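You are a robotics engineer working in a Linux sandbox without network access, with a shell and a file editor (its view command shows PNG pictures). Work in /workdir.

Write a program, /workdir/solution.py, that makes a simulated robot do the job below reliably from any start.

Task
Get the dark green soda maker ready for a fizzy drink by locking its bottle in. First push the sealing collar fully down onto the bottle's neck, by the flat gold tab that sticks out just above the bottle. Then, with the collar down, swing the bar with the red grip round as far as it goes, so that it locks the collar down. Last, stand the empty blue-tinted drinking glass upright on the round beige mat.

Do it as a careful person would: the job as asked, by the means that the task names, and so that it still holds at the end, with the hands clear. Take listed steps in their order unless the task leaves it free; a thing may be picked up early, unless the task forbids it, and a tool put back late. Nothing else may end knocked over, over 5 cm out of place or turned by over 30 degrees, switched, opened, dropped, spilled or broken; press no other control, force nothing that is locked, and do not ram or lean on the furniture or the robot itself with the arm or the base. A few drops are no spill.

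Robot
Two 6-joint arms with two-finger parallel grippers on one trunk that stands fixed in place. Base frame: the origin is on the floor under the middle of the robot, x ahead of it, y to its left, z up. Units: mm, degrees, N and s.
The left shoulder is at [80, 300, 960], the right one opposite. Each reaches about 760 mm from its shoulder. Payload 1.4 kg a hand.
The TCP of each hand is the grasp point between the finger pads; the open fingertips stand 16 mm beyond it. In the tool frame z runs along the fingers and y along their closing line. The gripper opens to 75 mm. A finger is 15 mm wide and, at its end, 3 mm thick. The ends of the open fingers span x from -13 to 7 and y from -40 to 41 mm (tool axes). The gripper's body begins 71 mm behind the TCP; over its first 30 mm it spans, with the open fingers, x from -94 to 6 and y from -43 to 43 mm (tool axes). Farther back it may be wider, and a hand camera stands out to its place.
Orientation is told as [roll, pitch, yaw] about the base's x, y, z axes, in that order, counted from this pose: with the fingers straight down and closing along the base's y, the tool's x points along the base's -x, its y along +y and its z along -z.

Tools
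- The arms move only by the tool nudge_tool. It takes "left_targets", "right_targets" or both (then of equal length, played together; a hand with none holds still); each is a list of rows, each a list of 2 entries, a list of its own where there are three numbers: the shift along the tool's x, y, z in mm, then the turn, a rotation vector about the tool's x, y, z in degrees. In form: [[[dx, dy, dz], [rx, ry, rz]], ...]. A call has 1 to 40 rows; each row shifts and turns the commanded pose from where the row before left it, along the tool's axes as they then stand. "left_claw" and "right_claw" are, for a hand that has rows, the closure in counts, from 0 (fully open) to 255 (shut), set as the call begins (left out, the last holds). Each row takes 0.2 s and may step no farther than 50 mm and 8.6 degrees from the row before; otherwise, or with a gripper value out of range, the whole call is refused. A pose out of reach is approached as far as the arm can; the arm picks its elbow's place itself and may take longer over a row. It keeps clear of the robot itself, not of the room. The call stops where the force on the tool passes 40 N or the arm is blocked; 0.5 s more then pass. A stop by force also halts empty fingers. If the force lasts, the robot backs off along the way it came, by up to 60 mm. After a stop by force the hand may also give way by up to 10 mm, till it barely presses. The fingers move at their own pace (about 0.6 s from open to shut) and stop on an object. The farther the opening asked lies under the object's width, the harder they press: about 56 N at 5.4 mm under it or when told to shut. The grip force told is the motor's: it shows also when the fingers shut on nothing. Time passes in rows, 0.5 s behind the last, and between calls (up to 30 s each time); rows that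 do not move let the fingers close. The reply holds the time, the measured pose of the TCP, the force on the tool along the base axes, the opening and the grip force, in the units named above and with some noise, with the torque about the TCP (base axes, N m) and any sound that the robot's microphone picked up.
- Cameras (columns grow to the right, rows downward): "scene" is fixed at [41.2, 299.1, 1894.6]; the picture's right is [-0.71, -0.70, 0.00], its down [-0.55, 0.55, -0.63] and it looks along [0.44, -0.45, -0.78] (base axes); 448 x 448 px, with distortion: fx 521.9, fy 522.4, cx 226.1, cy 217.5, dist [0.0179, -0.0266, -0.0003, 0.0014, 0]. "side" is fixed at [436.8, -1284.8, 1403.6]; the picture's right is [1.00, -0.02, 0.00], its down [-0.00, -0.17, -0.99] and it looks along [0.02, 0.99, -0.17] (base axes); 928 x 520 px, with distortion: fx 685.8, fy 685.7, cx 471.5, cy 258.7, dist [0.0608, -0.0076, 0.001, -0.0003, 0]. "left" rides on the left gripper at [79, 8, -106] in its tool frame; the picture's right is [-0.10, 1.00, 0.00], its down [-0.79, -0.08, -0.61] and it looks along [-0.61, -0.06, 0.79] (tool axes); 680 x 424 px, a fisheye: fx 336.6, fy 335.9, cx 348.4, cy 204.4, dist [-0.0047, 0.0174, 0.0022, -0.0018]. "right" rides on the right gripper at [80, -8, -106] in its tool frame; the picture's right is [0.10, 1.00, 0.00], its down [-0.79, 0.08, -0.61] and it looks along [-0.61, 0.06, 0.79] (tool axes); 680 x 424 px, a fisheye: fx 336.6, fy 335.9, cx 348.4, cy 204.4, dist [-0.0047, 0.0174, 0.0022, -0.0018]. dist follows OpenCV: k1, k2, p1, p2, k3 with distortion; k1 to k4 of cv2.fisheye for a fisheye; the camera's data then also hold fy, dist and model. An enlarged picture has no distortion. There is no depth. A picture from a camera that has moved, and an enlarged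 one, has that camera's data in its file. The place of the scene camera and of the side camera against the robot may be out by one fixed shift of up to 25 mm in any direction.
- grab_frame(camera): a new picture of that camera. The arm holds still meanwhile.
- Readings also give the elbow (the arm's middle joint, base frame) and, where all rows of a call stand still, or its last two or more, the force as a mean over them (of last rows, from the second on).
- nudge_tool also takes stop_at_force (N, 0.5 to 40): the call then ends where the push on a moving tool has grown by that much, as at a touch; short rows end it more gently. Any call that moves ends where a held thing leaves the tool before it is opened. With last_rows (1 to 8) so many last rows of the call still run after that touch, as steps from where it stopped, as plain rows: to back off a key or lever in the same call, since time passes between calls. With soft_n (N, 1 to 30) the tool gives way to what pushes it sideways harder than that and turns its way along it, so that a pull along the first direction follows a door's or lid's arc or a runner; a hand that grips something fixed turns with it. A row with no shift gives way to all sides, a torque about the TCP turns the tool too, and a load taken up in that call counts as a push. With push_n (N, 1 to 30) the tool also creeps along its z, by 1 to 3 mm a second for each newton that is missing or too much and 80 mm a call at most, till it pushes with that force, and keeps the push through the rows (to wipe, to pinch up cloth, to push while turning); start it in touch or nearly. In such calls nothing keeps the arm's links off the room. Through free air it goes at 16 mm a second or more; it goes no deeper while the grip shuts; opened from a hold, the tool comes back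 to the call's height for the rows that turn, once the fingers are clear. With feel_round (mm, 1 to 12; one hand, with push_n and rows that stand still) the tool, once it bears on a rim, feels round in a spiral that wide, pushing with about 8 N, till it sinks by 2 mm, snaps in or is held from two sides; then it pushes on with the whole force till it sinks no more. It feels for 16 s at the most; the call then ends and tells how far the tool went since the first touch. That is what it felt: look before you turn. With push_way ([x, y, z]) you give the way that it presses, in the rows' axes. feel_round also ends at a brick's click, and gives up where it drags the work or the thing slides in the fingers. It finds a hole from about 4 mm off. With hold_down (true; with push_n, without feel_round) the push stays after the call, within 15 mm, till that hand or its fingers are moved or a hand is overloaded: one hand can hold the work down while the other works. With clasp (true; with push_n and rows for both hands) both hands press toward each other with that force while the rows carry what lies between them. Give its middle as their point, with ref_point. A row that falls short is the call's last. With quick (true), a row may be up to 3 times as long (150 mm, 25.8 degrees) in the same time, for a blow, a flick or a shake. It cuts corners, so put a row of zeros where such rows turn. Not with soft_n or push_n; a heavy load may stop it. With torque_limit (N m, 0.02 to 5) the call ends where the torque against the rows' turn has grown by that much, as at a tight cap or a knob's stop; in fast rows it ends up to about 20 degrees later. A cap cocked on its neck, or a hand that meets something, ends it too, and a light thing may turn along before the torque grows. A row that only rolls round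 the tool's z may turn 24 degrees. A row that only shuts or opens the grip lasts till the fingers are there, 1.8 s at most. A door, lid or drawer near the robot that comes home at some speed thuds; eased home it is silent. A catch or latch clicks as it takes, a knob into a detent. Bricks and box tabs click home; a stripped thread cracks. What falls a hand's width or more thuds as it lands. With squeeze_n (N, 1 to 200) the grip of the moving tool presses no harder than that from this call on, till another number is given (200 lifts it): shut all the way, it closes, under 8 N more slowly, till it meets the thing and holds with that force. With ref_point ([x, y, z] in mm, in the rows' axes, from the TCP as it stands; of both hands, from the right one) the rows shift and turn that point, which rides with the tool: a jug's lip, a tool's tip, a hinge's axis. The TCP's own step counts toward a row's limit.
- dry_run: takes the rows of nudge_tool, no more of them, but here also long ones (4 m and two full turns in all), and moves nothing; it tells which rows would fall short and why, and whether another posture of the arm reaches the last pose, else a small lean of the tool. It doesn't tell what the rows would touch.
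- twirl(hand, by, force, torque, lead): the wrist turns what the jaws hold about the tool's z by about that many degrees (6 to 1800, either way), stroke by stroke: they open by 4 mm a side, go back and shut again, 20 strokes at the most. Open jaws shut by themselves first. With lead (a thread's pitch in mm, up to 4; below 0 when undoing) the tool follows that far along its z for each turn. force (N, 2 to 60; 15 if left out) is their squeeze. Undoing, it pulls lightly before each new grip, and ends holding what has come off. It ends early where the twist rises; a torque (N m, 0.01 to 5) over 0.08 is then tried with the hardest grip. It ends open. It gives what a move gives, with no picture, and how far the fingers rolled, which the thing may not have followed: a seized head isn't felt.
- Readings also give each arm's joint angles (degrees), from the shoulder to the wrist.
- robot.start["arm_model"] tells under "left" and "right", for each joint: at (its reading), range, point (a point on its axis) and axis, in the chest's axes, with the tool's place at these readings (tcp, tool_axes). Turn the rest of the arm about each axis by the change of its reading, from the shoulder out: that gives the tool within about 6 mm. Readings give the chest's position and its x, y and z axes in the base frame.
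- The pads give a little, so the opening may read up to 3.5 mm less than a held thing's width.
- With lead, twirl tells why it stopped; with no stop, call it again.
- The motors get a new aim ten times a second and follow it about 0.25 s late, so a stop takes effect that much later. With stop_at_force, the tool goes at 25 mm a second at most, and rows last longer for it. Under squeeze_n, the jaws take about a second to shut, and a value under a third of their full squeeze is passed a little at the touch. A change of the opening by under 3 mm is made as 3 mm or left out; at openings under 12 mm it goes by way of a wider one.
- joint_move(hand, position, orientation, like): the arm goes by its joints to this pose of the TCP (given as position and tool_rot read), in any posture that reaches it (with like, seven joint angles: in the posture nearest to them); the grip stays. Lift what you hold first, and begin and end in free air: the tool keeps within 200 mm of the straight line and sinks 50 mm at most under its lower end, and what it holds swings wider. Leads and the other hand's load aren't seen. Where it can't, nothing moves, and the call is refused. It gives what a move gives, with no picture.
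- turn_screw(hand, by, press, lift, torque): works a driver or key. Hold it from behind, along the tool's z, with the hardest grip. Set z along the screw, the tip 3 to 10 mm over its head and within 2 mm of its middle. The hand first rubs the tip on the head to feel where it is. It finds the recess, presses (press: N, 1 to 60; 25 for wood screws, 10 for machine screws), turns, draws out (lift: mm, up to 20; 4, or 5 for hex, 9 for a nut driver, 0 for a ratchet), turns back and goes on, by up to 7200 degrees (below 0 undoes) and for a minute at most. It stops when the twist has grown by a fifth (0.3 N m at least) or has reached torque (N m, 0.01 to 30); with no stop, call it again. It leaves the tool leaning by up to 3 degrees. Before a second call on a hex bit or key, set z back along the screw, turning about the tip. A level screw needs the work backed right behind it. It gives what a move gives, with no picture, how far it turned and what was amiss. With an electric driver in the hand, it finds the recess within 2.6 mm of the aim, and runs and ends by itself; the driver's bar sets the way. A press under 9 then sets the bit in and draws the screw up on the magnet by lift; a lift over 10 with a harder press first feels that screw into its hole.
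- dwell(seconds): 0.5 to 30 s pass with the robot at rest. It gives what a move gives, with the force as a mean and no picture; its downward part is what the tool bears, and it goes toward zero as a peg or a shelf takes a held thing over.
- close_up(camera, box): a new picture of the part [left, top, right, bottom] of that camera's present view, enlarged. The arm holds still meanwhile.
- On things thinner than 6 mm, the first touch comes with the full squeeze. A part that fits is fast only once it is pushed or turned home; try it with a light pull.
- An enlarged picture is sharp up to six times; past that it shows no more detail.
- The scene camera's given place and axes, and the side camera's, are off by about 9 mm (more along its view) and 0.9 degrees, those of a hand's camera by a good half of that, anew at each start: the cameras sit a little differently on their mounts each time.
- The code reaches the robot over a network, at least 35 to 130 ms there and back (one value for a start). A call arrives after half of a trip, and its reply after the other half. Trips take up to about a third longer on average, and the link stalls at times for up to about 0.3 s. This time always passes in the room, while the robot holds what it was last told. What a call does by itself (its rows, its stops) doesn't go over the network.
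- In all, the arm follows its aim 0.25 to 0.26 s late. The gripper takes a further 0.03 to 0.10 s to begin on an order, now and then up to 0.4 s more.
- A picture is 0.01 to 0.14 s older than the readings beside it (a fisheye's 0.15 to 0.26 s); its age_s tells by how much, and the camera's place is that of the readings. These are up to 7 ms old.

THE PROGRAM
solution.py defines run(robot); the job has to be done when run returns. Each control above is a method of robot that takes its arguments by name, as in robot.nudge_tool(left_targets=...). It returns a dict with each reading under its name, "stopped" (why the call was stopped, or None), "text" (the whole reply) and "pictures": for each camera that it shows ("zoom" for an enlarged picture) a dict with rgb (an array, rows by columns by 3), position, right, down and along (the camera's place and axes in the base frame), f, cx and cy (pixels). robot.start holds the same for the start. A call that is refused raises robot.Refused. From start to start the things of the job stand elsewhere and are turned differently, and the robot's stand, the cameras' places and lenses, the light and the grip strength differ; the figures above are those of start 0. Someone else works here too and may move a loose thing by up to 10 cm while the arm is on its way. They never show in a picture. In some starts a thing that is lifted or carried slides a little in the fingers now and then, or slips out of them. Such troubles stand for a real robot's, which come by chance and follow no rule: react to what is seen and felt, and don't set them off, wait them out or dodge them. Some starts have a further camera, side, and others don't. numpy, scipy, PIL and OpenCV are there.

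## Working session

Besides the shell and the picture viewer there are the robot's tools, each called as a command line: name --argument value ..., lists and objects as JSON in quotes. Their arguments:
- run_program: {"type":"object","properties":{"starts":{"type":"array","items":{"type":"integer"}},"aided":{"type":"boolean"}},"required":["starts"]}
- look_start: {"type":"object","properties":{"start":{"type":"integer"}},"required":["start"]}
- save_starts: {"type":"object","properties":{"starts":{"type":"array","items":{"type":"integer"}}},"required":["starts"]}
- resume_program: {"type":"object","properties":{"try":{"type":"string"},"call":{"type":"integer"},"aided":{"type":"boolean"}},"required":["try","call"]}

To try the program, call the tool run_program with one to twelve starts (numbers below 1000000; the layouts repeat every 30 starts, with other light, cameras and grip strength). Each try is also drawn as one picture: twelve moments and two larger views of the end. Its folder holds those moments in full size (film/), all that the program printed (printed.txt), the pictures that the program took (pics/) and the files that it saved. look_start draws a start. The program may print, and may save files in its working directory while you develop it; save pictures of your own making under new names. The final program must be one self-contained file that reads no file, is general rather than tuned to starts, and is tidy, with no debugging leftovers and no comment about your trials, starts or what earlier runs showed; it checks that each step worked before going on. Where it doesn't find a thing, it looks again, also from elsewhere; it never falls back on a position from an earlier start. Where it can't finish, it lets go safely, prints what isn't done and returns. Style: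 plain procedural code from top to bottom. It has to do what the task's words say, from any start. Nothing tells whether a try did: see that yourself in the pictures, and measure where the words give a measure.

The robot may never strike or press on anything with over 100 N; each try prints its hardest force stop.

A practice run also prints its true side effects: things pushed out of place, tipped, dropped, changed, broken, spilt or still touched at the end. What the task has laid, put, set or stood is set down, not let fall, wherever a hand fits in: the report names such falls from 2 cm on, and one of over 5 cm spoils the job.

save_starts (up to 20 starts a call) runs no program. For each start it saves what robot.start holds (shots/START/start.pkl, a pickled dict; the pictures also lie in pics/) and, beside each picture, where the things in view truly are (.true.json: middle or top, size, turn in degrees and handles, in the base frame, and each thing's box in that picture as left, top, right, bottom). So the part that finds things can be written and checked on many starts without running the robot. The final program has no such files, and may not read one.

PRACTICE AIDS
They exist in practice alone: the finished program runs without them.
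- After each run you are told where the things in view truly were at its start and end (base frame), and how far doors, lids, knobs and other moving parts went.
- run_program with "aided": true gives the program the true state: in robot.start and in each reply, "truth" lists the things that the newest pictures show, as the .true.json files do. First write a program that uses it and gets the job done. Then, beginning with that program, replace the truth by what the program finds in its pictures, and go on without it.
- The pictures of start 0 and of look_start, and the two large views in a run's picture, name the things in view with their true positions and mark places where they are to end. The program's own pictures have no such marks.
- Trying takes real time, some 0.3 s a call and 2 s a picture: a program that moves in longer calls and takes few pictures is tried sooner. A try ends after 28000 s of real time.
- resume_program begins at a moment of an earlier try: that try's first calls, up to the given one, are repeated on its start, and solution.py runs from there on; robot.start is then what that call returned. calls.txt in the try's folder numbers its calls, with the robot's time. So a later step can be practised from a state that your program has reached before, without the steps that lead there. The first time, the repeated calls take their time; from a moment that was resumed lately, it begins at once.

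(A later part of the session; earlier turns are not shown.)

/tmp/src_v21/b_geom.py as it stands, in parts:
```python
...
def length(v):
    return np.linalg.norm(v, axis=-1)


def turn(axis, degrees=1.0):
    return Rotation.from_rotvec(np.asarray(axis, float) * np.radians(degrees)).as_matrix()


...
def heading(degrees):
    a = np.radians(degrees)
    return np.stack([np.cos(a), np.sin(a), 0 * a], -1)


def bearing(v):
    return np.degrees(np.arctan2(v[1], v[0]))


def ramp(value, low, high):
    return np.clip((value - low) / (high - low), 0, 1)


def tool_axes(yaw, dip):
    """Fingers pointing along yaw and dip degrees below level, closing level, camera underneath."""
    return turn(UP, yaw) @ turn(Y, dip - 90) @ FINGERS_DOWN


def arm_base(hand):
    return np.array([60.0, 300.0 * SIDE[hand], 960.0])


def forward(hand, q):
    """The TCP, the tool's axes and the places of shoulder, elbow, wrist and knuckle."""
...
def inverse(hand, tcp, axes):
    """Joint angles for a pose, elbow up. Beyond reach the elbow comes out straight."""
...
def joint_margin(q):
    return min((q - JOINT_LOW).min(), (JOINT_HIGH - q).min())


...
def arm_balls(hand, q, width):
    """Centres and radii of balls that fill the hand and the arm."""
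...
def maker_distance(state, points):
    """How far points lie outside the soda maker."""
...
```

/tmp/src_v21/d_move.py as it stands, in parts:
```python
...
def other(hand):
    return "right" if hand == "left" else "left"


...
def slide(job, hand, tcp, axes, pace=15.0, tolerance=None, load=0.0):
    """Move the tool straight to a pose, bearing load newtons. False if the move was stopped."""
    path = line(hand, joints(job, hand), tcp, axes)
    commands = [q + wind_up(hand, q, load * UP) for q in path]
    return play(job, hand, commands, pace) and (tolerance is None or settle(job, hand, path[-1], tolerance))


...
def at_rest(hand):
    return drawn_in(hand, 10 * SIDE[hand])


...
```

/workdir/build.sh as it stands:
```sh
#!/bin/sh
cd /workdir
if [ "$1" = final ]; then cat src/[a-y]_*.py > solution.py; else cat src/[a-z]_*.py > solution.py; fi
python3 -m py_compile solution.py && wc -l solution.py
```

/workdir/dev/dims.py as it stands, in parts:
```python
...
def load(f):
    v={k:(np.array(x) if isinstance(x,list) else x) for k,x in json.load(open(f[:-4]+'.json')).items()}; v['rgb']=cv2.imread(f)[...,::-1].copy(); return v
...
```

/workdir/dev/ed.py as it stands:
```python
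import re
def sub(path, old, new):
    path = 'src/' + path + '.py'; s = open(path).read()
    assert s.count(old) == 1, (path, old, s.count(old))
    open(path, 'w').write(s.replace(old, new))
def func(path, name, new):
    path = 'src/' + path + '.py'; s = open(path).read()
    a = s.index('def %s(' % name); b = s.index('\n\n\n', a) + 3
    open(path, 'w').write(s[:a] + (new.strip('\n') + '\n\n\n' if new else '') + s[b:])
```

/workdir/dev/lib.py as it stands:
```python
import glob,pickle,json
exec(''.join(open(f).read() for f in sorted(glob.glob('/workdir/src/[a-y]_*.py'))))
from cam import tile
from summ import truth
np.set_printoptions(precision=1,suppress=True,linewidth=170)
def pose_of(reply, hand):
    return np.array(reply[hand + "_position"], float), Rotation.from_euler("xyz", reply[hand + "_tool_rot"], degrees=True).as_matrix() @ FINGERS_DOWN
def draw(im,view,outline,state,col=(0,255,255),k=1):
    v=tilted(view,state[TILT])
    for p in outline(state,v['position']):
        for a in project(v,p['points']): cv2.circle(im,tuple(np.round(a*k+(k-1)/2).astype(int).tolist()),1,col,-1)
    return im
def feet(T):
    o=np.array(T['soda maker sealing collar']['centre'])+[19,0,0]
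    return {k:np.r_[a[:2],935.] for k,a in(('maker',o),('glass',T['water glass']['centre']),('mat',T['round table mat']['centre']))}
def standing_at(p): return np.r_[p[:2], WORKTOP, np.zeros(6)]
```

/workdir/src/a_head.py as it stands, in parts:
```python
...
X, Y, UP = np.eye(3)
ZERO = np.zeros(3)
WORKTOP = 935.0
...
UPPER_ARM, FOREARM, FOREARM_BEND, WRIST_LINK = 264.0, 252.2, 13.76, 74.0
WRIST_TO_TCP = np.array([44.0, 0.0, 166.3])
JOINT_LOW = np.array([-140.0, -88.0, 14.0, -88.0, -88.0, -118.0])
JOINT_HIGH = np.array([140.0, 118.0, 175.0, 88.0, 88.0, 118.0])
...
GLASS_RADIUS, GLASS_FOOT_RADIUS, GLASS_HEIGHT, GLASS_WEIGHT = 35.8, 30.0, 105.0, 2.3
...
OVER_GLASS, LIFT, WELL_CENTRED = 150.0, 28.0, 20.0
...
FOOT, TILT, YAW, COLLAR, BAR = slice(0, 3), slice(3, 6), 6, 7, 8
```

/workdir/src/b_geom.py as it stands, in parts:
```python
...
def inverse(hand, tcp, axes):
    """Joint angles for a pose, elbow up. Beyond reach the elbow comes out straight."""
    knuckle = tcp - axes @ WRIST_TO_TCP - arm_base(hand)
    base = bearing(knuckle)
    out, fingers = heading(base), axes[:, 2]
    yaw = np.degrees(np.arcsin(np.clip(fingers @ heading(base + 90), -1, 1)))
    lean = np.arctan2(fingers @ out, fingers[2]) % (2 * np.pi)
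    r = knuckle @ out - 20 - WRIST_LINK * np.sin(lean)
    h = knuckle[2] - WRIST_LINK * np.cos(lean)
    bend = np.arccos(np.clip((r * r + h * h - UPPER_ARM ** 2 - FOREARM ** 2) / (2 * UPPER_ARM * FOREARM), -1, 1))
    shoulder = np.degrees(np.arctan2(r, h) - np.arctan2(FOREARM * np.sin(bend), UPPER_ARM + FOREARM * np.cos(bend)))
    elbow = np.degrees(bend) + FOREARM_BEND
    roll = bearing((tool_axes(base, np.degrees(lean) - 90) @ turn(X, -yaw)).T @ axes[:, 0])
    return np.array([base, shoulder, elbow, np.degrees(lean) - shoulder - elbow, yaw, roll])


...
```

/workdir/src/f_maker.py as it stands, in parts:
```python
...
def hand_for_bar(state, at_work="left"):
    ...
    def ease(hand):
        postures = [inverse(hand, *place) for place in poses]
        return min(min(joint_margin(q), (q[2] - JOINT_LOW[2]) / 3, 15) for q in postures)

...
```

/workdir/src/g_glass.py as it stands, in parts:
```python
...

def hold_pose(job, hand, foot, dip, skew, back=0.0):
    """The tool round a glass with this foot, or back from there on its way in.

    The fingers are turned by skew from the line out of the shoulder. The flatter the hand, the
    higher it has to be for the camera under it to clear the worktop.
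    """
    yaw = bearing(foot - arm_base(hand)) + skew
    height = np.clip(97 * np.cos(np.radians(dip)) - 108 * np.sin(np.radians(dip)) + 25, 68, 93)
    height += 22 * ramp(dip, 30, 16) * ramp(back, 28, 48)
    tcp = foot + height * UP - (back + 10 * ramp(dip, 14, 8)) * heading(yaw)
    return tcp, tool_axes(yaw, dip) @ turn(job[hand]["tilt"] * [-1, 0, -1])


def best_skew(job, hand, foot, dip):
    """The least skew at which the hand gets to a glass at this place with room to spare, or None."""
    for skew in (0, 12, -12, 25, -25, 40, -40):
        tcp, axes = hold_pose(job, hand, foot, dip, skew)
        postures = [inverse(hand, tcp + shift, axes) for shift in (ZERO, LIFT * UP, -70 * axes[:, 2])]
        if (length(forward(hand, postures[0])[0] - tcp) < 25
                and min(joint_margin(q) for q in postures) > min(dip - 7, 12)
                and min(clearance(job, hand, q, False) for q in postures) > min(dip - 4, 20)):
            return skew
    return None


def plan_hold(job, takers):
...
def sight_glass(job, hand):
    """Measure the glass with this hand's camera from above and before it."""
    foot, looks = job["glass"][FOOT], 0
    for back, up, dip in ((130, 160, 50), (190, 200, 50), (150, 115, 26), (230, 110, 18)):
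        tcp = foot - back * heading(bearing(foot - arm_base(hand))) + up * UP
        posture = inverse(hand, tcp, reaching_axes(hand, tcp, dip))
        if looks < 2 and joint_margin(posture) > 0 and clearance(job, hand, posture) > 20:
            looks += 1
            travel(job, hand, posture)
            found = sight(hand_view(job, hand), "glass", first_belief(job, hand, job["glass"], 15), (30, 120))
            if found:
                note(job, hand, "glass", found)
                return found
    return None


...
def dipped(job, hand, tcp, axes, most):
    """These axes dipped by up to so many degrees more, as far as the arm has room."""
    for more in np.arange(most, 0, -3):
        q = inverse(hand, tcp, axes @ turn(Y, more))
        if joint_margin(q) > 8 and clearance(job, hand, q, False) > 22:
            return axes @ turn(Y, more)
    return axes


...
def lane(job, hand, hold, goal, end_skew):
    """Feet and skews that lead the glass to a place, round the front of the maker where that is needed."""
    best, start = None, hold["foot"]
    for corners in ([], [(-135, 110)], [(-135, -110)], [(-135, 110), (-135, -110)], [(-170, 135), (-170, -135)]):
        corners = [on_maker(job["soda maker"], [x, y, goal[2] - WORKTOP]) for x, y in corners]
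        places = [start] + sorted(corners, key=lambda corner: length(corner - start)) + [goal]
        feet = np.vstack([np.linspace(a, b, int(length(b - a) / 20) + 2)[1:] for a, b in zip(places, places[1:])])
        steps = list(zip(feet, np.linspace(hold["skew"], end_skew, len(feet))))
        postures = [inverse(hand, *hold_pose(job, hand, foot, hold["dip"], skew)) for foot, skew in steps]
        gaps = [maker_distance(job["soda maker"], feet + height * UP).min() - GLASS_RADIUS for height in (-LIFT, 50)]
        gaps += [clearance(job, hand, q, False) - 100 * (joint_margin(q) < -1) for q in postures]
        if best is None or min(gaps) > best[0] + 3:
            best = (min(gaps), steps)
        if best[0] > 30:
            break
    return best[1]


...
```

```bash
cd /workdir && grep " mv 1[01][0-9]\.\| mv 12[0-3]" runs/020_start55/log.txt | sed 's/piv.*G/G/' | cut -c1-170; grep " mv 11[6-9]\.\| mv 12[0-9]\| mv 13[0-2]" runs/024_start145/log.txt | sed 's/piv.*G/G/' | cut -c1-170; python3 -c "
import pickle
s=pickle.load(open('shots/25/start.pkl','rb')); print([j['range'] for j in s['arm_model']['left']['joints']] if 'joints' in s['arm_model']['left'] else s['arm_model']['left'])"
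```

```text
 mv 101.8 _glass/take_glass/travel l [ 686.8   38.2 1067.2] dq [ 0.8 -0.1 -0.7 -0.6  0.7 -0.3] F [ 4 -2  1] w 75.1  G [766.  27.] t0 z935.0 
 mv 103.5 e_glass/take_glass/slide l [ 703.5   31.5 1091.2] dq [ 0.6  1.2 -1.8  0.9  0.7 -0. ] F [-10   4  -3] w 75.1  G [766.  27.] t0 z935.0 
 mv 104.4 /take_glass/slide/settle l [ 707.8   36.5 1087.4] dq [ 0.9  1.6 -2.5  1.6  0.4 -0. ] F [-12   4  -3] w 75.1  G [766.  27.] t0 z935.0 
 mv 105.4 /take_glass/slide/settle l [ 710.9   39.8 1087.2] dq [ 0.9  1.3 -2.   1.1  0.3  0. ] F [-8  3 -2] w 75.1  G [766.  27.] t0 z935.0 
 mv 106.6 e_glass/take_glass/slide l [ 711.9   33.1 1080.6] dq [ 0.6  1.3 -1.6  0.5 -0.1 -0.3] F [-9  4 -1] w 75.1  G [766.  27.] t0 z935.0 
 mv 107.5 /take_glass/slide/settle l [ 715.5   34.4 1073.1] dq [ 0.9  1.5 -2.3  0.8 -0.1 -0.2] F [-7  3 -1] w 75.1  G [766.  27.] t0 z935.0 
 mv 108.5 /take_glass/slide/settle l [ 717.5   37.1 1077.4] dq [ 1.   1.5 -2.3  1.   0.1 -0.1] F [-8  4 -1] w 75.1  G [766.  27.] t0 z935.0 
 mv 111.1 e_glass/take_glass/slide l [ 743.1   21.9 1060.2] dq [  0.5   6.2 -11.6   6.2  -0.2   0. ] F [-3  2  1] w 75.1  G [767.  27.] t0 z935.0 
 mv 112.0 /take_glass/slide/settle l [ 744.9   23.5 1042.5] dq [ 0.7  4.8 -7.7  4.2 -0.   0. ] F [-2  0  2] w 75.1  G [767.  27.] t0 z935.0 
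 mv 113.0 /take_glass/slide/settle l [ 745.2   24.5 1040.4] dq [ 0.9  6.5 -8.4  6.   0.1 -0. ] F [-4  1  3] w 75.1  G [767.  27.] t0 z935.0 
 mv 113.9 /take_glass/slide/settle l [ 745.5   25.2 1039.2] dq [ 1.   8.3 -9.3  8.1  0.3 -0. ] F [ 2 -1  9] w 75.1  G [767.  27.] t0 z935.0 
 mv 116.3 le_glass/take_glass/grip l [ 746.    26.3 1039. ] dq [ 0.9  8.3 -9.2  8.1 -0.1  0.1] F [-6  1  7] w 60.5  G [766.  23.] t0 z935.0 
 mv 120.2 e_glass/move_glass/slide l [ 734.7   22.7 1053.2] dq [ 0.6  0.2 -6.2  0.5  0.  -0.1] F [ 9 -4 -1] w 60.5  G [759.  23.] t1 z943.0 
 mv 121.2 /move_glass/slide/settle l [ 734.4   26.1 1046.8] dq [ 0.9  1.4 -7.7  0.9  0.1 -0.2] F [ 0  1 -4] w 60.5  G [756.  24.] t2 z936.0 
 mv 122.1 /move_glass/slide/settle l [ 733.8   28.6 1045.9] dq [ 1.   2.6 -8.8  1.3  0.3 -0.2] F [ 2  0 -2] w 60.5  G [755.  26.] t2 z935.0 
 mv 123.1 /move_glass/slide/settle l [ 734.    29.9 1044.8] dq [ 1.1  3.7 -9.9  2.1  0.3 -0.2] F [ 4 -3  0] w 60.5  G [754.  27.] t3 z934.0 
 mv 116.3 e_glass/take_glass/slide l [ 711.3   33.4 1079.3] dq [ 0.6  1.5 -1.8 -0.  -0.1 -0.1] F [0 1 2] w 74.9  G [766.  27.] t0 z935.0 
 mv 117.3 /take_glass/slide/settle l [ 716.4   35.9 1073.2] dq [ 0.7  2.1 -3.5  1.2  0.1 -0.2] F [-14   5  -3] w 74.9  G [766.  27.] t0 z935.0 
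 mv 118.2 /take_glass/slide/settle l [ 719.5   36.6 1079.5] dq [ 0.8  1.7 -2.6  1.   0.2 -0.2] F [-6  2 -2] w 74.9  G [766.  27.] t0 z935.0 
 mv 119.2 /take_glass/slide/settle l [ 719.6   37.8 1075.1] dq [ 0.7  1.4 -2.4  1.4  0.4 -0.2] F [-3  0  0] w 74.9  G [766.  27.] t0 z935.0 
 mv 121.7 e_glass/take_glass/slide l [ 741.8   22.7 1071.6] dq [  0.4   7.4 -13.2   6.8   0.2  -0. ] F [-3  2  0] w 74.9  G [766.  27.] t0 z935.0 
 mv 122.7 /take_glass/slide/settle l [ 743.4   23.8 1055.7] dq [  0.6   7.6 -14.3   7.1   0.4  -0. ] F [-1  1  1] w 74.9  G [766.  27.] t0 z935.0 
 mv 123.6 /take_glass/slide/settle l [ 745.4   25.6 1054.1] dq [  0.7   7.2 -14.5   7.5   0.4  -0.1] F [-1  0 -1] w 74.9  G [766.  27.] t0 z935.0 
 mv 124.6 /take_glass/slide/settle l [ 745.    26.8 1051.5] dq [  0.8   6.5 -14.3   6.9   0.3  -0.1] F [-3  2 -2] w 74.9  G [766.  27.] t0 z935.0 
 mv 126.9 le_glass/take_glass/grip l [ 745.4   28.2 1051.9] dq [  0.7   6.5 -14.3   6.9   0.1   0. ] F [ 6 -2  1] w 63.7  G [766.  26.] t0 z935.0 
 mv 129.3 e_glass/move_glass/slide l [ 733.1   26.3 1069. ] dq [ 0.5  0.5 -6.   0.   0.1  0. ] F [ 7 -2 -2] w 63.4  G [757.  27.] t0 z951.0 
 mv 130.6 /move_glass/slide/settle l [ 731.5   30.1 1099.3] dq [  0.7   5.  -11.5   2.4   0.1   0.1] F [-7  2 -3] w 63.0  G [753.  29.] t1 z981.0 
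 mv 132.3 /move_glass/slide/settle l [ 735.1   28.6 1087.6] dq [0. 0. 0. 0. 0. 0.] F [1 0 0] w 37.8  G [809.   6.] t86 z915.0 ['stopped in row 3 (left hand): the held thi
{'at': [10.87, 7.2, 0.0, 118.87, 53.28, 89.43, 10.58], 'range': [[-148.0, 173.0], [-88.0, 118.0], [0.0, 0.0], [2.0, 175.0], [-88.0, 88.0], [2.0, 178.0], [-118.0, 118.0]], 'point': [[60.0, 300.0, -40.9], [79.6, 296.2, 0.0], [79.6, 296.2, 0.0], [112.1, 290.0, 261.9], [341.3, 246.0, 166.2], [380.9, 238.4, 92.6], [342.5, 245.4, 56.9]], 'axis': [[0.0, 0.0, -1.0], [0.1886, 0.9821, 0.0], [0.0, 0.0, 0.0], [0.1886, 0.9821, 0.0], [0.1886, 0.9821, 0.0], [0.982, -0.1886, 0.0114], [-0.0094, 0.0119, 0.9999]], 'slides': [False, False, False, False, False, False, False], 'tcp': [299.7, 244.1, -74.5], 'tool_axes': [[-0.9999, 0.0051, -0.0094], [0.0052, 0.9999, -0.0118], [0.0094, -0.0119, -0.9999]]}
```

```bash
cd /workdir && python3 - <<'EOF'
exec(open('dev/ed.py').read())
sub('a_head','JOINT_LOW = np.array([-140.0, -88.0, 14.0,','STRETCH = 513.4  # from shoulder to wrist; a straighter elbow doesn\'t follow its command\nJOINT_LOW = np.array([-140.0, -88.0, 26.0,')
sub('b_geom','"""Joint angles for a pose, elbow up. Beyond reach the elbow comes out straight."""','"""Joint angles for a pose, elbow up. A pose beyond reach is met short, at the same height."""')
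sub('b_geom','''    r = knuckle @ out - 20 - WRIST_LINK * np.sin(lean)
    h = knuckle[2] - WRIST_LINK * np.cos(lean)
''','''    h = knuckle[2] - WRIST_LINK * np.cos(lean)
    r = min(knuckle @ out - 20 - WRIST_LINK * np.sin(lean), np.sqrt(max(STRETCH ** 2 - h * h, 0)))
''')
sub('f_maker','(q[2] - JOINT_LOW[2]) / 3','(q[2] - FOREARM_BEND) / 3')
func('d_move','clearance','''
def clearance(job, hand, q, mind=("worktop", "glass")):
    """The least gap from the arm to the resting other arm, the soda maker and what else it is to mind."""
    centres, radii = arm_balls(hand, q, 75)
    others, other_radii = arm_balls(other(hand), at_rest(other(hand)), 75)
    gaps = [(length(centres[:, None] - others) - other_radii).min(1)]
    if job["soda maker"] is not None:
        gaps.append(maker_distance(job["soda maker"], centres))
    if "worktop" in mind:
        gaps.append(np.where(centres[:, 0] < 270, np.inf, centres[:, 2] - WORKTOP))
    if "glass" in mind and job["glass"] is not None:
        offset = centres - job["glass"][FOOT]
        gaps.append(np.maximum(length(offset[:, :2]) - GLASS_RADIUS, offset[:, 2] - GLASS_HEIGHT))
    return (np.min(gaps, 0) - radii).min()
''')
func('g_glass','hold_pose','''
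def hold_pose(hand, foot, dip, skew, tilt=ZERO, back=0.0):
    """The tool round a glass with this foot, or back from there on its way in, for a hand that leans by tilt.

    The fingers are turned by skew from the line out of the shoulder. The flatter the hand, the
    higher it has to be for the camera under it to clear the worktop.
    """
    yaw = bearing(foot - arm_base(hand)) + skew
    height = np.clip(97 * np.cos(np.radians(dip)) - 108 * np.sin(np.radians(dip)) + 25, 68, 93)
    height += 22 * ramp(dip, 30, 16) * ramp(back, 28, 48)
    return foot + height * UP - back * heading(yaw), tool_axes(yaw, dip) @ turn(-tilt)
''')
func('g_glass','best_skew','''
def best_skew(job, hand, foot, dip):
    """The least skew at which the hand gets to a glass at this place with room to spare, or None."""
    for skew in (0, 12, -12, 25, -25, 40, -40):
        tcp, axes = hold_pose(hand, foot, dip, skew)
        postures = [inverse(hand, tcp + shift, axes) for shift in (ZERO, LIFT * UP, -70 * axes[:, 2])]
        if (length(forward(hand, postures[0])[0] - tcp) < 35
                and min(joint_margin(q) for q in postures) > min(dip - 7, 12)
                and min(clearance(job, hand, q, ["worktop"]) for q in postures) > min(dip - 4, 20)):
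            return skew
    return None
''')
s=open('src/g_glass.py').read()
s=s.replace('clearance(job, hand, q, False) > 22','clearance(job, hand, q, ["worktop"]) > 22').replace('clearance(job, hand, q, False) - 100','clearance(job, hand, q, []) - 100')
open('src/g_glass.py','w').write(s)
EOF
grep -n "hold_pose\|False)" src/[a-h]*.py; cat dev/t10.py
```

```text
src/c_vision.py:110:    hull = cv2.convexHull((1000 * flat).astype(np.float32), returnPoints=False)[:, 0]
src/d_move.py:41:            arm.update(command=joints(job, hand), anchored=False)
src/g_glass.py:3:def hold_pose(hand, foot, dip, skew, tilt=ZERO, back=0.0):
src/g_glass.py:18:        tcp, axes = hold_pose(hand, foot, dip, skew)
src/g_glass.py:90:        tcp, axes = hold_pose(job, hand, foot, hold["dip"], hold["skew"], back)
src/g_glass.py:111:    slide(job, hand, *hold_pose(job, hand, foot, hold["dip"], hold["skew"], 38), pace=10, tolerance=1.5)
src/g_glass.py:112:    tcp, axes = hold_pose(job, hand, foot, hold["dip"], hold["skew"])
src/g_glass.py:164:        postures = [inverse(hand, *hold_pose(job, hand, foot, hold["dip"], skew)) for foot, skew in steps]
src/g_glass.py:178:        q = inverse(hand, *hold_pose(job, hand, foot + hold["slid"] * UP, hold["dip"], skew))
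src/g_glass.py:207:                and joint_margin(inverse(other(hand), *hold_pose(job, other(hand), spot, 20, 0))) > 12):
src/g_glass.py:250:        axes = hold_pose(job, hand, job["glass"][FOOT], hold["dip"], hold["skew"])[1]
import sys,time; sys.path.insert(0,'/workdir/dev')
exec(open('dev/lib.py').read())
def mkjob(F):
    job={'soda maker':standing_at(F['maker'])+[0,0,0,0,0,0,0,8,40],'glass':standing_at(F['glass']),'mat':standing_at(F['mat']),'reply':{}}
    for h in SIDE:
        job[h]={'tilt':ZERO}
        p,R,_=forward(h,drawn_in(h,10*SIDE[h])); job['reply'][h+'_position']=p; job['reply'][h+'_tool_rot']=Rotation.from_matrix(R@FINGERS_DOWN).as_euler('xyz',degrees=True)
    return job
def sim(job):
    o=[]
    for leg in range(4):
        hold=plan_hold(job,SIDE)
        if hold is None: return o+['NOHAND']
        h,dip=hold['hand'],hold['dip']; goal=job['mat'][FOOT]
        if best_skew(job,h,goal,dip) is None: goal=relay_spot(job,h,dip)
        if goal is None: return o+[(h[0],dip),'NOSPOT']
        s2=best_skew(job,h,goal,dip); hold['foot']=job['glass'][FOOT]+LIFT*UP
        st=lane(job,h,hold,goal+LIFT*UP,s2)
        gap=min(min(clearance(job,h,inverse(h,*hold_pose(job,h,f,dip,s)),False),maker_distance(job['soda maker'],f[None]-LIFT*UP).min()-GLASS_RADIUS) for f,s in st)
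        o.append((h[0],dip,hold['skew'],s2,round(gap))); job['glass']=standing_at(goal)
        if length(goal-job['mat'][FOOT])<1: return o
    return o+['LOOP']
if __name__=='__main__':
    rng=np.random.default_rng(0)
    for i in range(30):
        F=feet(truth(i))
        if len(sys.argv)==1: print(i,*sim(mkjob(F))); continue
        for k in range(int(sys.argv[2])):
            G=dict(F); G[sys.argv[1]]=F[sys.argv[1]]+rng.uniform(50,100)*heading(rng.uniform(0,360)); job=mkjob(G); p=G[sys.argv[1]]
            rad=75 if sys.argv[1]=='mat' else 36
            if maker_distance(job['soda maker'],p[None]+5*UP).min()<rad+8 or (p-F['maker'])[0]<-280+rad: continue
            o=sim(job)
            if isinstance(o[-1],str) or min(x[-1] for x in o)<8: print(i,(p-F['maker'])[:2].round(),[int(length(p+50*UP-arm_base(h)-20*X)) for h in SIDE],*o)
```

```bash
cd /workdir && python3 - <<'EOF'
exec(open('dev/ed.py').read())
sub('g_glass','hold_pose(job, hand, foot, hold["dip"], hold["skew"], back)','hold_pose(hand, foot, hold["dip"], hold["skew"], job[hand]["tilt"], back)')
sub('g_glass','''    slide(job, hand, *hold_pose(job, hand, foot, hold["dip"], hold["skew"], 38), pace=10, tolerance=1.5)
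    tcp, axes = hold_pose(job, hand, foot, hold["dip"], hold["skew"])
    slide(job, hand, tcp, axes, pace=6, tolerance=3)
''','''    for back, pace, tolerance in ((38, 10, 1.5), (0, 6, 3)):
        tcp, axes = hold_pose(hand, foot, hold["dip"], hold["skew"], job[hand]["tilt"], back)
        slide(job, hand, tcp, axes, pace, tolerance)
''')
sub('g_glass','hold_pose(job, hand, foot, hold["dip"], skew))','hold_pose(hand, foot, hold["dip"], skew, job[hand]["tilt"]))')
sub('g_glass','hold_pose(job, hand, foot + hold["slid"] * UP, hold["dip"], skew))','hold_pose(hand, foot + hold["slid"] * UP, hold["dip"], skew, job[hand]["tilt"]))')
sub('g_glass','hold_pose(job, other(hand), spot, 20, 0)','hold_pose(other(hand), spot, 20, 0)')
sub('g_glass','hold_pose(job, hand, job["glass"][FOOT], hold["dip"], hold["skew"])[1]','hold_pose(hand, job["glass"][FOOT], hold["dip"], hold["skew"], job[hand]["tilt"])[1]')
sub('g_glass','(150, 115, 26)','(165, 115, 26)')
EOF
sed -i "s/hold_pose(job,h,f,dip,s)),False)/hold_pose(h,f,dip,s)),[])/" dev/t10.py; python3 dev/t10.py | tr '\n' ';'; ./build.sh
```

```text
0 ('l', 35, 0, 0, 32);1 ('l', 35, 0, 0, 38) ('r', 25, 0, 0, 33);2 ('l', 35, 0, 0, 35);3 ('l', 20, 0, 0, 44) ('r', 35, 0, 0, 56);4 ('l', 35, 0, 0, 40) ('r', 35, 0, 0, 34);5 ('l', 35, 0, 0, 40);6 ('l', 35, 0, 0, 30) ('r', 35, 0, 0, 39);7 ('l', 13, 0, 0, 38) ('r', 35, 0, 0, 46);8 ('l', 35, 0, 0, 41);9 ('l', 30, 0, 0, 39);10 ('l', 35, 0, 0, 37);11 ('l', 35, 0, 0, 32);12 ('l', 35, 0, 0, 39);13 ('l', 35, 0, 0, 28);14 ('l', 35, 0, 0, 36);15 ('l', 35, 0, 0, 34);16 ('l', 35, 0, 0, 42);17 ('l', 30, 0, 0, 40);18 ('r', 35, 0, 0, 39);19 ('l', 35, 0, 0, 45) ('r', 35, 0, 0, 39);20 ('l', 35, 0, 0, 38) ('r', 35, 0, 0, 45);21 ('l', 30, 0, 0, 48) ('r', 35, 0, 0, 65);22 ('r', 35, 0, 0, 40);23 ('l', 35, 0, 0, 37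);24 ('l', 35, 0, 0, 39);25 ('l', 6, 0, 0, 34) ('r', 35, 0, 0, 50);26 ('l', 35, 0, 0, 39);27 ('l', 35, 0, 0, 32) ('r', 30, 0, 0, 33);28 ('l', 25, 0, 0, 39);29 ('l', 30, 0, 0, 32);1288 solution.py
```

run_program --starts '[145,175,67,97,63,51,58]' --aided true

```text
start 145: the program ran to its end; ended at 200 s after 143 calls; force stops 0; side effects: none; picture: runs/025_start145/film.png
truly, at the start (base frame, mm): soda maker sealing collar middle [661.0, -150.0, 1187.0], slid to 0.3 (shut 0.0, open 8.0); soda maker lock bar middle [674.0, -209.0, 1194.0], turned to 0.0 degrees (shut 0.0, open 40.0); water glass middle [766.0, 27.0, 988.0], turned 34.0 degrees; round table mat middle [575.0, -357.0, 937.0], turned -59.0 degrees; front ring plus button middle [523.0, 267.0, 941.0], slid to -0.0 (shut 0.0, open 2.0); back ring minus button middle [523.0, 177.0, 941.0], slid to -0.0 (shut 0.0, open 2.0); front ring minus button middle [523.0, 327.0, 941.0], slid to -0.0 (shut 0.0, open 2.0); front ring switch middle [522.0, 359.0, 944.0], turned to -8.0 degrees (shut -8.0, open 8.0); back ring plus button middle [523.0, 117.0, 941.0], slid to -0.0 (shut 0.0, open 2.0); back ring switch middle [522.0, 85.0, 944.0], turned to -8.0 degrees (shut -8.0, open 8.0); cutlery drawer middle [583.0, 190.0, 756.0], slid to 0.0 (shut 0.0, open 377.0); soda bottle middle [680.0, -150.0, 1062.0], turned -90.0 degrees; pan cupboard door middle [438.0, -330.0, 493.0], turned to 0.0 degrees (shut 0.0, open 90.0); tea towel drawer middle [599.0, 190.0, 560.0], slid to 0.0 (shut 0.0, open 377.0)
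truly, at the end (base frame, mm): soda maker sealing collar middle [661.0, -150.0, 1179.0], slid to 8.0 (shut 0.0, open 8.0); soda maker lock bar middle [661.0, -172.0, 1194.0], turned to 40.0 degrees (shut 0.0, open 40.0); water glass middle [552.0, -359.0, 992.0], turned 21.0 degrees; round table mat middle [575.0, -357.0, 937.0], turned -59.0 degrees; front ring switch middle [522.0, 359.0, 944.0], turned to -8.0 degrees (shut -8.0, open 8.0); front ring minus button middle [523.0, 327.0, 941.0], slid to -0.0 (shut 0.0, open 2.0); front ring plus button middle [523.0, 267.0, 941.0], slid to -0.0 (shut 0.0, open 2.0); back ring minus button middle [523.0, 177.0, 941.0], slid to -0.0 (shut 0.0, open 2.0); back ring plus button middle [523.0, 117.0, 941.0], slid to -0.0 (shut 0.0, open 2.0); back ring switch middle [522.0, 85.0, 944.0], turned to -8.0 degrees (shut -8.0, open 8.0)
truly, parts that move: soda maker sealing collar slides from 0 (shut) to 8 (open) mm: 0.3 at the start, 0.3 to 8 on the way, 8 at the end; soda maker lock bar turns from 0 (shut) to 40 (open) degrees: 0 at the start, 0 to 40 on the way, 40 at the end; front ring plus button slides from 0 (shut) to 2 (open) mm: -0 at the start, -0 to -0 on the way, -0 at the end; back ring minus button slides from 0 (shut) to 2 (open) mm: -0 at the start, -0 to -0 on the way, -0 at the end; front ring minus button slides from 0 (shut) to 2 (open) mm: -0 at the start, -0 to -0 on the way, -0 at the end; front ring switch turns from -8 (shut) to 8 (open) degrees: -8 at the start, -8 to -8 on the way, -8 at the end; back ring plus button slides from 0 (shut) to 2 (open) mm: -0 at the start, -0 to -0 on the way, -0 at the end; back ring switch turns from -8 (shut) to 8 (open) degrees: -8 at the start, -8 to -8 on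 the way, -8 at the end
The bottle is locked in and the glass stands on the mat.

start 175: the program ran to its end; ended at 340 s after 275 calls; force stops 0; side effects: none; picture: runs/025_start175/film.png
truly, at the start (base frame, mm): soda maker sealing collar middle [661.0, -150.0, 1187.0], slid to 0.3 (shut 0.0, open 8.0); soda maker lock bar middle [674.0, -209.0, 1194.0], turned to 0.0 degrees (shut 0.0, open 40.0); water glass middle [766.0, 27.0, 988.0], turned 34.0 degrees; round table mat middle [575.0, -357.0, 937.0], turned -59.0 degrees; front ring plus button middle [523.0, 267.0, 941.0], slid to -0.0 (shut 0.0, open 2.0); back ring minus button middle [523.0, 177.0, 941.0], slid to -0.0 (shut 0.0, open 2.0); front ring minus button middle [523.0, 327.0, 941.0], slid to -0.0 (shut 0.0, open 2.0); front ring switch middle [522.0, 359.0, 944.0], turned to -8.0 degrees (shut -8.0, open 8.0); back ring plus button middle [523.0, 117.0, 941.0], slid to -0.0 (shut 0.0, open 2.0); back ring switch middle [522.0, 85.0, 944.0], turned to -8.0 degrees (shut -8.0, open 8.0); cutlery drawer middle [583.0, 190.0, 756.0], slid to 0.0 (shut 0.0, open 377.0); soda bottle middle [680.0, -150.0, 1062.0], turned -90.0 degrees; pan cupboard door middle [438.0, -330.0, 493.0], turned to 0.0 degrees (shut 0.0, open 90.0); tea towel drawer middle [599.0, 190.0, 560.0], slid to 0.0 (shut 0.0, open 377.0)
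truly, at the end (base frame, mm): soda maker sealing collar middle [661.0, -150.0, 1179.0], slid to 8.0 (shut 0.0, open 8.0); soda maker lock bar middle [661.0, -172.0, 1194.0], turned to 40.0 degrees (shut 0.0, open 40.0); water glass middle [580.0, -358.0, 992.0], turned -5.0 degrees; round table mat middle [576.0, -356.0, 937.0], turned -58.0 degrees; front ring switch middle [522.0, 359.0, 944.0], turned to -8.0 degrees (shut -8.0, open 8.0); front ring minus button middle [523.0, 327.0, 941.0], slid to -0.0 (shut 0.0, open 2.0); front ring plus button middle [523.0, 267.0, 941.0], slid to -0.0 (shut 0.0, open 2.0); back ring minus button middle [523.0, 177.0, 941.0], slid to -0.0 (shut 0.0, open 2.0); back ring plus button middle [523.0, 117.0, 941.0], slid to -0.0 (shut 0.0, open 2.0); back ring switch middle [522.0, 85.0, 944.0], turned to -8.0 degrees (shut -8.0, open 8.0); soda bottle middle [680.0, -150.0, 1062.0], turned -90.0 degrees
truly, parts that move: soda maker sealing collar slides from 0 (shut) to 8 (open) mm: 0.3 at the start, 0.3 to 8 on the way, 8 at the end; soda maker lock bar turns from 0 (shut) to 40 (open) degrees: 0 at the start, 0 to 40 on the way, 40 at the end; front ring plus button slides from 0 (shut) to 2 (open) mm: -0 at the start, -0 to -0 on the way, -0 at the end; back ring minus button slides from 0 (shut) to 2 (open) mm: -0 at the start, -0 to -0 on the way, -0 at the end; front ring minus button slides from 0 (shut) to 2 (open) mm: -0 at the start, -0 to -0 on the way, -0 at the end; front ring switch turns from -8 (shut) to 8 (open) degrees: -8 at the start, -8 to -8 on the way, -8 at the end; back ring plus button slides from 0 (shut) to 2 (open) mm: -0 at the start, -0 to -0 on the way, -0 at the end; back ring switch turns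 from -8 (shut) to 8 (open) degrees: -8 at the start, -8 to -8 on the way, -8 at the end
The bottle is locked in and the glass stands on the mat.

start 67: the program ran to its end; ended at 193 s after 153 calls; force stops 0; side effects: none; picture: runs/025_start67/film.png
truly, at the start (base frame, mm): soda maker sealing collar middle [661.0, -150.0, 1187.0], slid to 0.3 (shut 0.0, open 8.0); soda maker lock bar middle [674.0, -209.0, 1194.0], turned to 0.0 degrees (shut 0.0, open 40.0); water glass middle [712.0, 23.0, 988.0], turned -150.0 degrees; round table mat middle [578.0, -335.0, 937.0], turned -58.0 degrees; front ring minus button middle [523.0, 327.0, 941.0], slid to -0.0 (shut 0.0, open 2.0); front ring plus button middle [523.0, 267.0, 941.0], slid to -0.0 (shut 0.0, open 2.0); front ring switch middle [522.0, 359.0, 944.0], turned to -8.0 degrees (shut -8.0, open 8.0); back ring minus button middle [523.0, 177.0, 941.0], slid to -0.0 (shut 0.0, open 2.0); back ring plus button middle [523.0, 117.0, 941.0], slid to -0.0 (shut 0.0, open 2.0); back ring switch middle [522.0, 85.0, 944.0], turned to -8.0 degrees (shut -8.0, open 8.0); cutlery drawer middle [583.0, 190.0, 756.0], slid to 0.0 (shut 0.0, open 377.0); soda bottle middle [680.0, -150.0, 1062.0], turned -90.0 degrees; pan cupboard door middle [438.0, -330.0, 493.0], turned to 0.0 degrees (shut 0.0, open 90.0); tea towel drawer middle [599.0, 190.0, 560.0], slid to 0.0 (shut 0.0, open 377.0)
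truly, at the end (base frame, mm): soda maker sealing collar middle [661.0, -150.0, 1179.0], slid to 8.0 (shut 0.0, open 8.0); soda maker lock bar middle [660.0, -172.0, 1194.0], turned to 40.0 degrees (shut 0.0, open 40.0); water glass middle [577.0, -333.0, 992.0], turned -169.0 degrees; round table mat middle [578.0, -335.0, 937.0], turned -57.0 degrees; front ring switch middle [522.0, 359.0, 944.0], turned to -8.0 degrees (shut -8.0, open 8.0); front ring minus button middle [523.0, 327.0, 941.0], slid to -0.0 (shut 0.0, open 2.0); front ring plus button middle [523.0, 267.0, 941.0], slid to -0.0 (shut 0.0, open 2.0); back ring minus button middle [523.0, 177.0, 941.0], slid to -0.0 (shut 0.0, open 2.0); back ring plus button middle [523.0, 117.0, 941.0], slid to -0.0 (shut 0.0, open 2.0); back ring switch middle [522.0, 85.0, 944.0], turned to -8.0 degrees (shut -8.0, open 8.0); soda bottle middle [680.0, -150.0, 1062.0], turned -90.0 degrees
truly, parts that move: soda maker sealing collar slides from 0 (shut) to 8 (open) mm: 0.3 at the start, 0.3 to 8 on the way, 8 at the end; soda maker lock bar turns from 0 (shut) to 40 (open) degrees: 0 at the start, 0 to 40 on the way, 40 at the end; front ring minus button slides from 0 (shut) to 2 (open) mm: -0 at the start, -0 to -0 on the way, -0 at the end; front ring plus button slides from 0 (shut) to 2 (open) mm: -0 at the start, -0 to -0 on the way, -0 at the end; front ring switch turns from -8 (shut) to 8 (open) degrees: -8 at the start, -8 to -8 on the way, -8 at the end; back ring minus button slides from 0 (shut) to 2 (open) mm: -0 at the start, -0 to -0 on the way, -0 at the end; back ring plus button slides from 0 (shut) to 2 (open) mm: -0 at the start, -0 to -0 on the way, -0 at the end; back ring switch turns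 from -8 (shut) to 8 (open) degrees: -8 at the start, -8 to -8 on the way, -8 at the end
The bottle is locked in and the glass stands on the mat.

start 97: the program ran to its end; ended at 227 s after 172 calls; force stops 0; side effects: none; picture: runs/025_start97/film.png
truly, at the start (base frame, mm): soda maker sealing collar middle [661.0, -150.0, 1187.0], slid to 0.3 (shut 0.0, open 8.0); soda maker lock bar middle [674.0, -209.0, 1194.0], turned to 0.0 degrees (shut 0.0, open 40.0); water glass middle [712.0, 23.0, 988.0], turned -150.0 degrees; round table mat middle [578.0, -335.0, 937.0], turned -58.0 degrees; front ring minus button middle [523.0, 327.0, 941.0], slid to -0.0 (shut 0.0, open 2.0); front ring plus button middle [523.0, 267.0, 941.0], slid to -0.0 (shut 0.0, open 2.0); front ring switch middle [522.0, 359.0, 944.0], turned to -8.0 degrees (shut -8.0, open 8.0); back ring minus button middle [523.0, 177.0, 941.0], slid to -0.0 (shut 0.0, open 2.0); back ring plus button middle [523.0, 117.0, 941.0], slid to -0.0 (shut 0.0, open 2.0); back ring switch middle [522.0, 85.0, 944.0], turned to -8.0 degrees (shut -8.0, open 8.0); cutlery drawer middle [583.0, 190.0, 756.0], slid to 0.0 (shut 0.0, open 377.0); soda bottle middle [680.0, -150.0, 1062.0], turned -90.0 degrees; pan cupboard door middle [438.0, -330.0, 493.0], turned to 0.0 degrees (shut 0.0, open 90.0); tea towel drawer middle [599.0, 190.0, 560.0], slid to 0.0 (shut 0.0, open 377.0)
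truly, at the end (base frame, mm): soda maker sealing collar middle [661.0, -150.0, 1179.0], slid to 8.0 (shut 0.0, open 8.0); soda maker lock bar middle [660.0, -172.0, 1194.0], turned to 40.0 degrees (shut 0.0, open 40.0); water glass middle [576.0, -331.0, 992.0], turned 177.0 degrees; round table mat middle [578.0, -335.0, 937.0], turned -58.0 degrees; front ring switch middle [522.0, 359.0, 944.0], turned to -8.0 degrees (shut -8.0, open 8.0); front ring minus button middle [523.0, 327.0, 941.0], slid to -0.0 (shut 0.0, open 2.0); front ring plus button middle [523.0, 267.0, 941.0], slid to -0.0 (shut 0.0, open 2.0); back ring minus button middle [523.0, 177.0, 941.0], slid to -0.0 (shut 0.0, open 2.0); back ring plus button middle [523.0, 117.0, 941.0], slid to -0.0 (shut 0.0, open 2.0); back ring switch middle [522.0, 85.0, 944.0], turned to -8.0 degrees (shut -8.0, open 8.0); soda bottle middle [680.0, -150.0, 1062.0], turned -90.0 degrees
truly, parts that move: soda maker sealing collar slides from 0 (shut) to 8 (open) mm: 0.3 at the start, 0.3 to 8 on the way, 8 at the end; soda maker lock bar turns from 0 (shut) to 40 (open) degrees: 0 at the start, 0 to 40 on the way, 40 at the end; front ring minus button slides from 0 (shut) to 2 (open) mm: -0 at the start, -0 to -0 on the way, -0 at the end; front ring plus button slides from 0 (shut) to 2 (open) mm: -0 at the start, -0 to -0 on the way, -0 at the end; front ring switch turns from -8 (shut) to 8 (open) degrees: -8 at the start, -8 to -8 on the way, -8 at the end; back ring minus button slides from 0 (shut) to 2 (open) mm: -0 at the start, -0 to -0 on the way, -0 at the end; back ring plus button slides from 0 (shut) to 2 (open) mm: -0 at the start, -0 to -0 on the way, -0 at the end; back ring switch turns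 from -8 (shut) to 8 (open) degrees: -8 at the start, -8 to -8 on the way, -8 at the end
The bottle is locked in and the glass stands on the mat.

start 63: the program ran to its end; ended at 220 s after 167 calls; force stops 0; side effects: none; picture: runs/025_start63/film.png
truly, at the start (base frame, mm): soda maker sealing collar middle [611.0, 0.0, 1187.0], slid to 0.3 (shut 0.0, open 8.0); soda maker lock bar middle [624.0, -59.0, 1194.0], turned to 0.0 degrees (shut 0.0, open 40.0); water glass middle [726.0, 151.0, 988.0], turned 8.0 degrees; round table mat middle [513.0, -230.0, 937.0], turned 28.0 degrees; back ring minus button middle [473.0, 327.0, 941.0], slid to -0.0 (shut 0.0, open 2.0); back ring plus button middle [473.0, 267.0, 941.0], slid to -0.0 (shut 0.0, open 2.0); back ring switch middle [472.0, 235.0, 944.0], turned to -8.0 degrees (shut -8.0, open 8.0); front ring plus button middle [473.0, 417.0, 941.0], slid to -0.0 (shut 0.0, open 2.0); front ring minus button middle [473.0, 477.0, 941.0], slid to -0.0 (shut 0.0, open 2.0); front ring switch middle [472.0, 509.0, 944.0], turned to -8.0 degrees (shut -8.0, open 8.0); cutlery drawer middle [533.0, 340.0, 756.0], slid to 0.0 (shut 0.0, open 377.0); soda bottle middle [630.0, 0.0, 1062.0], turned -90.0 degrees
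truly, at the end (base frame, mm): soda maker sealing collar middle [611.0, 1.0, 1179.0], slid to 8.0 (shut 0.0, open 8.0); soda maker lock bar middle [610.0, -21.0, 1194.0], turned to 40.0 degrees (shut 0.0, open 40.0); water glass middle [504.0, -234.0, 992.0], turned -62.0 degrees; round table mat middle [513.0, -230.0, 937.0], turned 28.0 degrees; back ring minus button middle [473.0, 327.0, 941.0], slid to -0.0 (shut 0.0, open 2.0); back ring plus button middle [473.0, 267.0, 941.0], slid to -0.0 (shut 0.0, open 2.0); front ring plus button middle [473.0, 417.0, 941.0], slid to -0.0 (shut 0.0, open 2.0); back ring switch middle [472.0, 235.0, 944.0], turned to -8.0 degrees (shut -8.0, open 8.0); coffee capsule lid middle [709.0, -350.0, 1161.0], turned to -0.0 degrees (shut 0.0, open 92.0)
truly, parts that move: soda maker sealing collar slides from 0 (shut) to 8 (open) mm: 0.3 at the start, 0.3 to 8 on the way, 8 at the end; soda maker lock bar turns from 0 (shut) to 40 (open) degrees: 0 at the start, 0 to 40 on the way, 40 at the end; back ring minus button slides from 0 (shut) to 2 (open) mm: -0 at the start, -0 to -0 on the way, -0 at the end; back ring plus button slides from 0 (shut) to 2 (open) mm: -0 at the start, -0 to -0 on the way, -0 at the end; back ring switch turns from -8 (shut) to 8 (open) degrees: -8 at the start, -8 to -8 on the way, -8 at the end; front ring plus button slides from 0 (shut) to 2 (open) mm: -0 at the start, -0 to -0 on the way, -0 at the end; front ring minus button slides from 0 (shut) to 2 (open) mm: -0 at the start, -0 to -0 on the way, -0 at the end; front ring switch turns from -8 (shut) to 8 (open) degrees: -8 at the start, -8 to -8 on the way, -8 at the end
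The bottle is locked in and the glass stands on the mat.

start 51: the program ran to its end; ended at 203 s after 162 calls; force stops 0; side effects: none; picture: runs/025_start51/film.png
truly, at the start (base frame, mm): soda maker sealing collar middle [561.0, -50.0, 1187.0], slid to 0.3 (shut 0.0, open 8.0); soda maker lock bar middle [574.0, -109.0, 1194.0], turned to 0.0 degrees (shut 0.0, open 40.0); water glass middle [668.0, 109.0, 988.0], turned 14.0 degrees; round table mat middle [432.0, -277.0, 937.0], turned 5.0 degrees; back ring minus button middle [423.0, 277.0, 941.0], slid to -0.0 (shut 0.0, open 2.0); front ring plus button middle [423.0, 367.0, 941.0], slid to -0.0 (shut 0.0, open 2.0); back ring plus button middle [423.0, 217.0, 941.0], slid to -0.0 (shut 0.0, open 2.0); back ring switch middle [422.0, 185.0, 944.0], turned to -8.0 degrees (shut -8.0, open 8.0); front ring switch middle [422.0, 459.0, 944.0], turned to -8.0 degrees (shut -8.0, open 8.0); cutlery drawer middle [483.0, 290.0, 756.0], slid to 0.0 (shut 0.0, open 377.0); coffee capsule lid middle [659.0, -400.0, 1161.0], turned to -0.0 degrees (shut 0.0, open 92.0); soda bottle middle [580.0, -50.0, 1062.0], turned -90.0 degrees
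truly, at the end (base frame, mm): soda maker sealing collar middle [561.0, -49.0, 1179.0], slid to 8.0 (shut 0.0, open 8.0); soda maker lock bar middle [560.0, -71.0, 1194.0], turned to 40.0 degrees (shut 0.0, open 40.0); water glass middle [409.0, -285.0, 992.0], turned -59.0 degrees; round table mat middle [432.0, -277.0, 937.0], turned 5.0 degrees; front ring plus button middle [423.0, 367.0, 941.0], slid to -0.0 (shut 0.0, open 2.0); back ring minus button middle [423.0, 277.0, 941.0], slid to -0.0 (shut 0.0, open 2.0); front ring minus button middle [423.0, 427.0, 941.0], slid to -0.0 (shut 0.0, open 2.0); front ring switch middle [422.0, 459.0, 944.0], turned to -8.0 degrees (shut -8.0, open 8.0); back ring plus button middle [423.0, 217.0, 941.0], slid to -0.0 (shut 0.0, open 2.0); back ring switch middle [422.0, 185.0, 944.0], turned to -8.0 degrees (shut -8.0, open 8.0); coffee capsule lid middle [659.0, -400.0, 1161.0], turned to -0.0 degrees (shut 0.0, open 92.0); soda bottle middle [580.0, -49.0, 1062.0], turned -90.0 degrees; soda maker gas button middle [590.0, -49.0, 1254.0], slid to -0.0 (shut 0.0, open 2.0); cutlery drawer middle [483.0, 290.0, 756.0], slid to 0.0 (shut 0.0, open 377.0)
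truly, parts that move: soda maker sealing collar slides from 0 (shut) to 8 (open) mm: 0.3 at the start, 0.3 to 8 on the way, 8 at the end; soda maker lock bar turns from 0 (shut) to 40 (open) degrees: 0 at the start, 0 to 40 on the way, 40 at the end; back ring minus button slides from 0 (shut) to 2 (open) mm: -0 at the start, -0 to -0 on the way, -0 at the end; front ring plus button slides from 0 (shut) to 2 (open) mm: -0 at the start, -0 to -0 on the way, -0 at the end; back ring plus button slides from 0 (shut) to 2 (open) mm: -0 at the start, -0 to -0 on the way, -0 at the end; back ring switch turns from -8 (shut) to 8 (open) degrees: -8 at the start, -8 to -8 on the way, -8 at the end; front ring switch turns from -8 (shut) to 8 (open) degrees: -8 at the start, -8 to -8 on the way, -8 at the end; cutlery drawer slides from 0 (shut) to 377 (open) mm: 0 at the start, 0 to 0 on the way, 0 at the end
The bottle is locked in and the glass stands on the mat.

start 58: the program ran to its end; ended at 196 s after 146 calls; force stops 0; side effects: none; picture: runs/025_start58/film.png
truly, at the start (base frame, mm): soda maker sealing collar middle [561.0, 50.0, 1187.0], slid to 0.3 (shut 0.0, open 8.0); soda maker lock bar middle [574.0, -9.0, 1194.0], turned to 0.0 degrees (shut 0.0, open 40.0); water glass middle [668.0, 196.0, 988.0], turned -7.0 degrees; round table mat middle [567.0, -120.0, 937.0], turned -83.0 degrees; back ring switch middle [422.0, 285.0, 944.0], turned to -8.0 degrees (shut -8.0, open 8.0); back ring plus button middle [423.0, 317.0, 941.0], slid to -0.0 (shut 0.0, open 2.0); back ring minus button middle [423.0, 377.0, 941.0], slid to -0.0 (shut 0.0, open 2.0); front ring plus button middle [423.0, 467.0, 941.0], slid to -0.0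 (shut 0.0, open 2.0); front ring minus button middle [423.0, 527.0, 941.0], slid to -0.0 (shut 0.0, open 2.0); front ring switch middle [422.0, 559.0, 944.0], turned to -8.0 degrees (shut -8.0, open 8.0); cutlery drawer middle [483.0, 390.0, 756.0], slid to 0.0 (shut 0.0, open 377.0); soda bottle middle [580.0, 50.0, 1062.0], turned -90.0 degrees; soda maker middle [623.0, 50.0, 1092.0], turned -90.0 degrees; soda maker gas button middle [590.0, 50.0, 1253.0], slid to -0.0 (shut 0.0, open 2.0)
truly, at the end (base frame, mm): soda maker sealing collar middle [561.0, 51.0, 1179.0], slid to 8.0 (shut 0.0, open 8.0); soda maker lock bar middle [560.0, 29.0, 1194.0], turned to 40.0 degrees (shut 0.0, open 40.0); water glass middle [564.0, -127.0, 992.0], turned -43.0 degrees; round table mat middle [567.0, -120.0, 937.0], turned -83.0 degrees; back ring plus button middle [423.0, 317.0, 941.0], slid to -0.0 (shut 0.0, open 2.0); back ring switch middle [422.0, 285.0, 944.0], turned to -8.0 degrees (shut -8.0, open 8.0); back ring minus button middle [423.0, 377.0, 941.0], slid to -0.0 (shut 0.0, open 2.0); front ring plus button middle [423.0, 467.0, 941.0], slid to -0.0 (shut 0.0, open 2.0); front ring switch middle [422.0, 559.0, 944.0], turned to -8.0 degrees (shut -8.0, open 8.0); coffee capsule lid middle [659.0, -300.0, 1161.0], turned to -0.0 degrees (shut 0.0, open 92.0); soda bottle middle [580.0, 51.0, 1062.0], turned -90.0 degrees; cutlery drawer middle [483.0, 390.0, 756.0], slid to 0.0 (shut 0.0, open 377.0); soda maker gas button middle [590.0, 51.0, 1254.0], slid to -0.0 (shut 0.0, open 2.0)
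truly, parts that move: soda maker sealing collar slides from 0 (shut) to 8 (open) mm: 0.3 at the start, 0.3 to 8 on the way, 8 at the end; soda maker lock bar turns from 0 (shut) to 40 (open) degrees: 0 at the start, 0 to 40 on the way, 40 at the end; back ring switch turns from -8 (shut) to 8 (open) degrees: -8 at the start, -8 to -8 on the way, -8 at the end; back ring plus button slides from 0 (shut) to 2 (open) mm: -0 at the start, -0 to -0 on the way, -0 at the end; back ring minus button slides from 0 (shut) to 2 (open) mm: -0 at the start, -0 to -0 on the way, -0 at the end; front ring plus button slides from 0 (shut) to 2 (open) mm: -0 at the start, -0 to -0 on the way, -0 at the end; front ring minus button slides from 0 (shut) to 2 (open) mm: -0 at the start, -0 to -0 on the way, -0 at the end; front ring switch turns from -8 (shut) to 8 (open) degrees: -8 at the start, -8 to -8 on the way, -8 at the end
The bottle is locked in and the glass stands on the mat.
```

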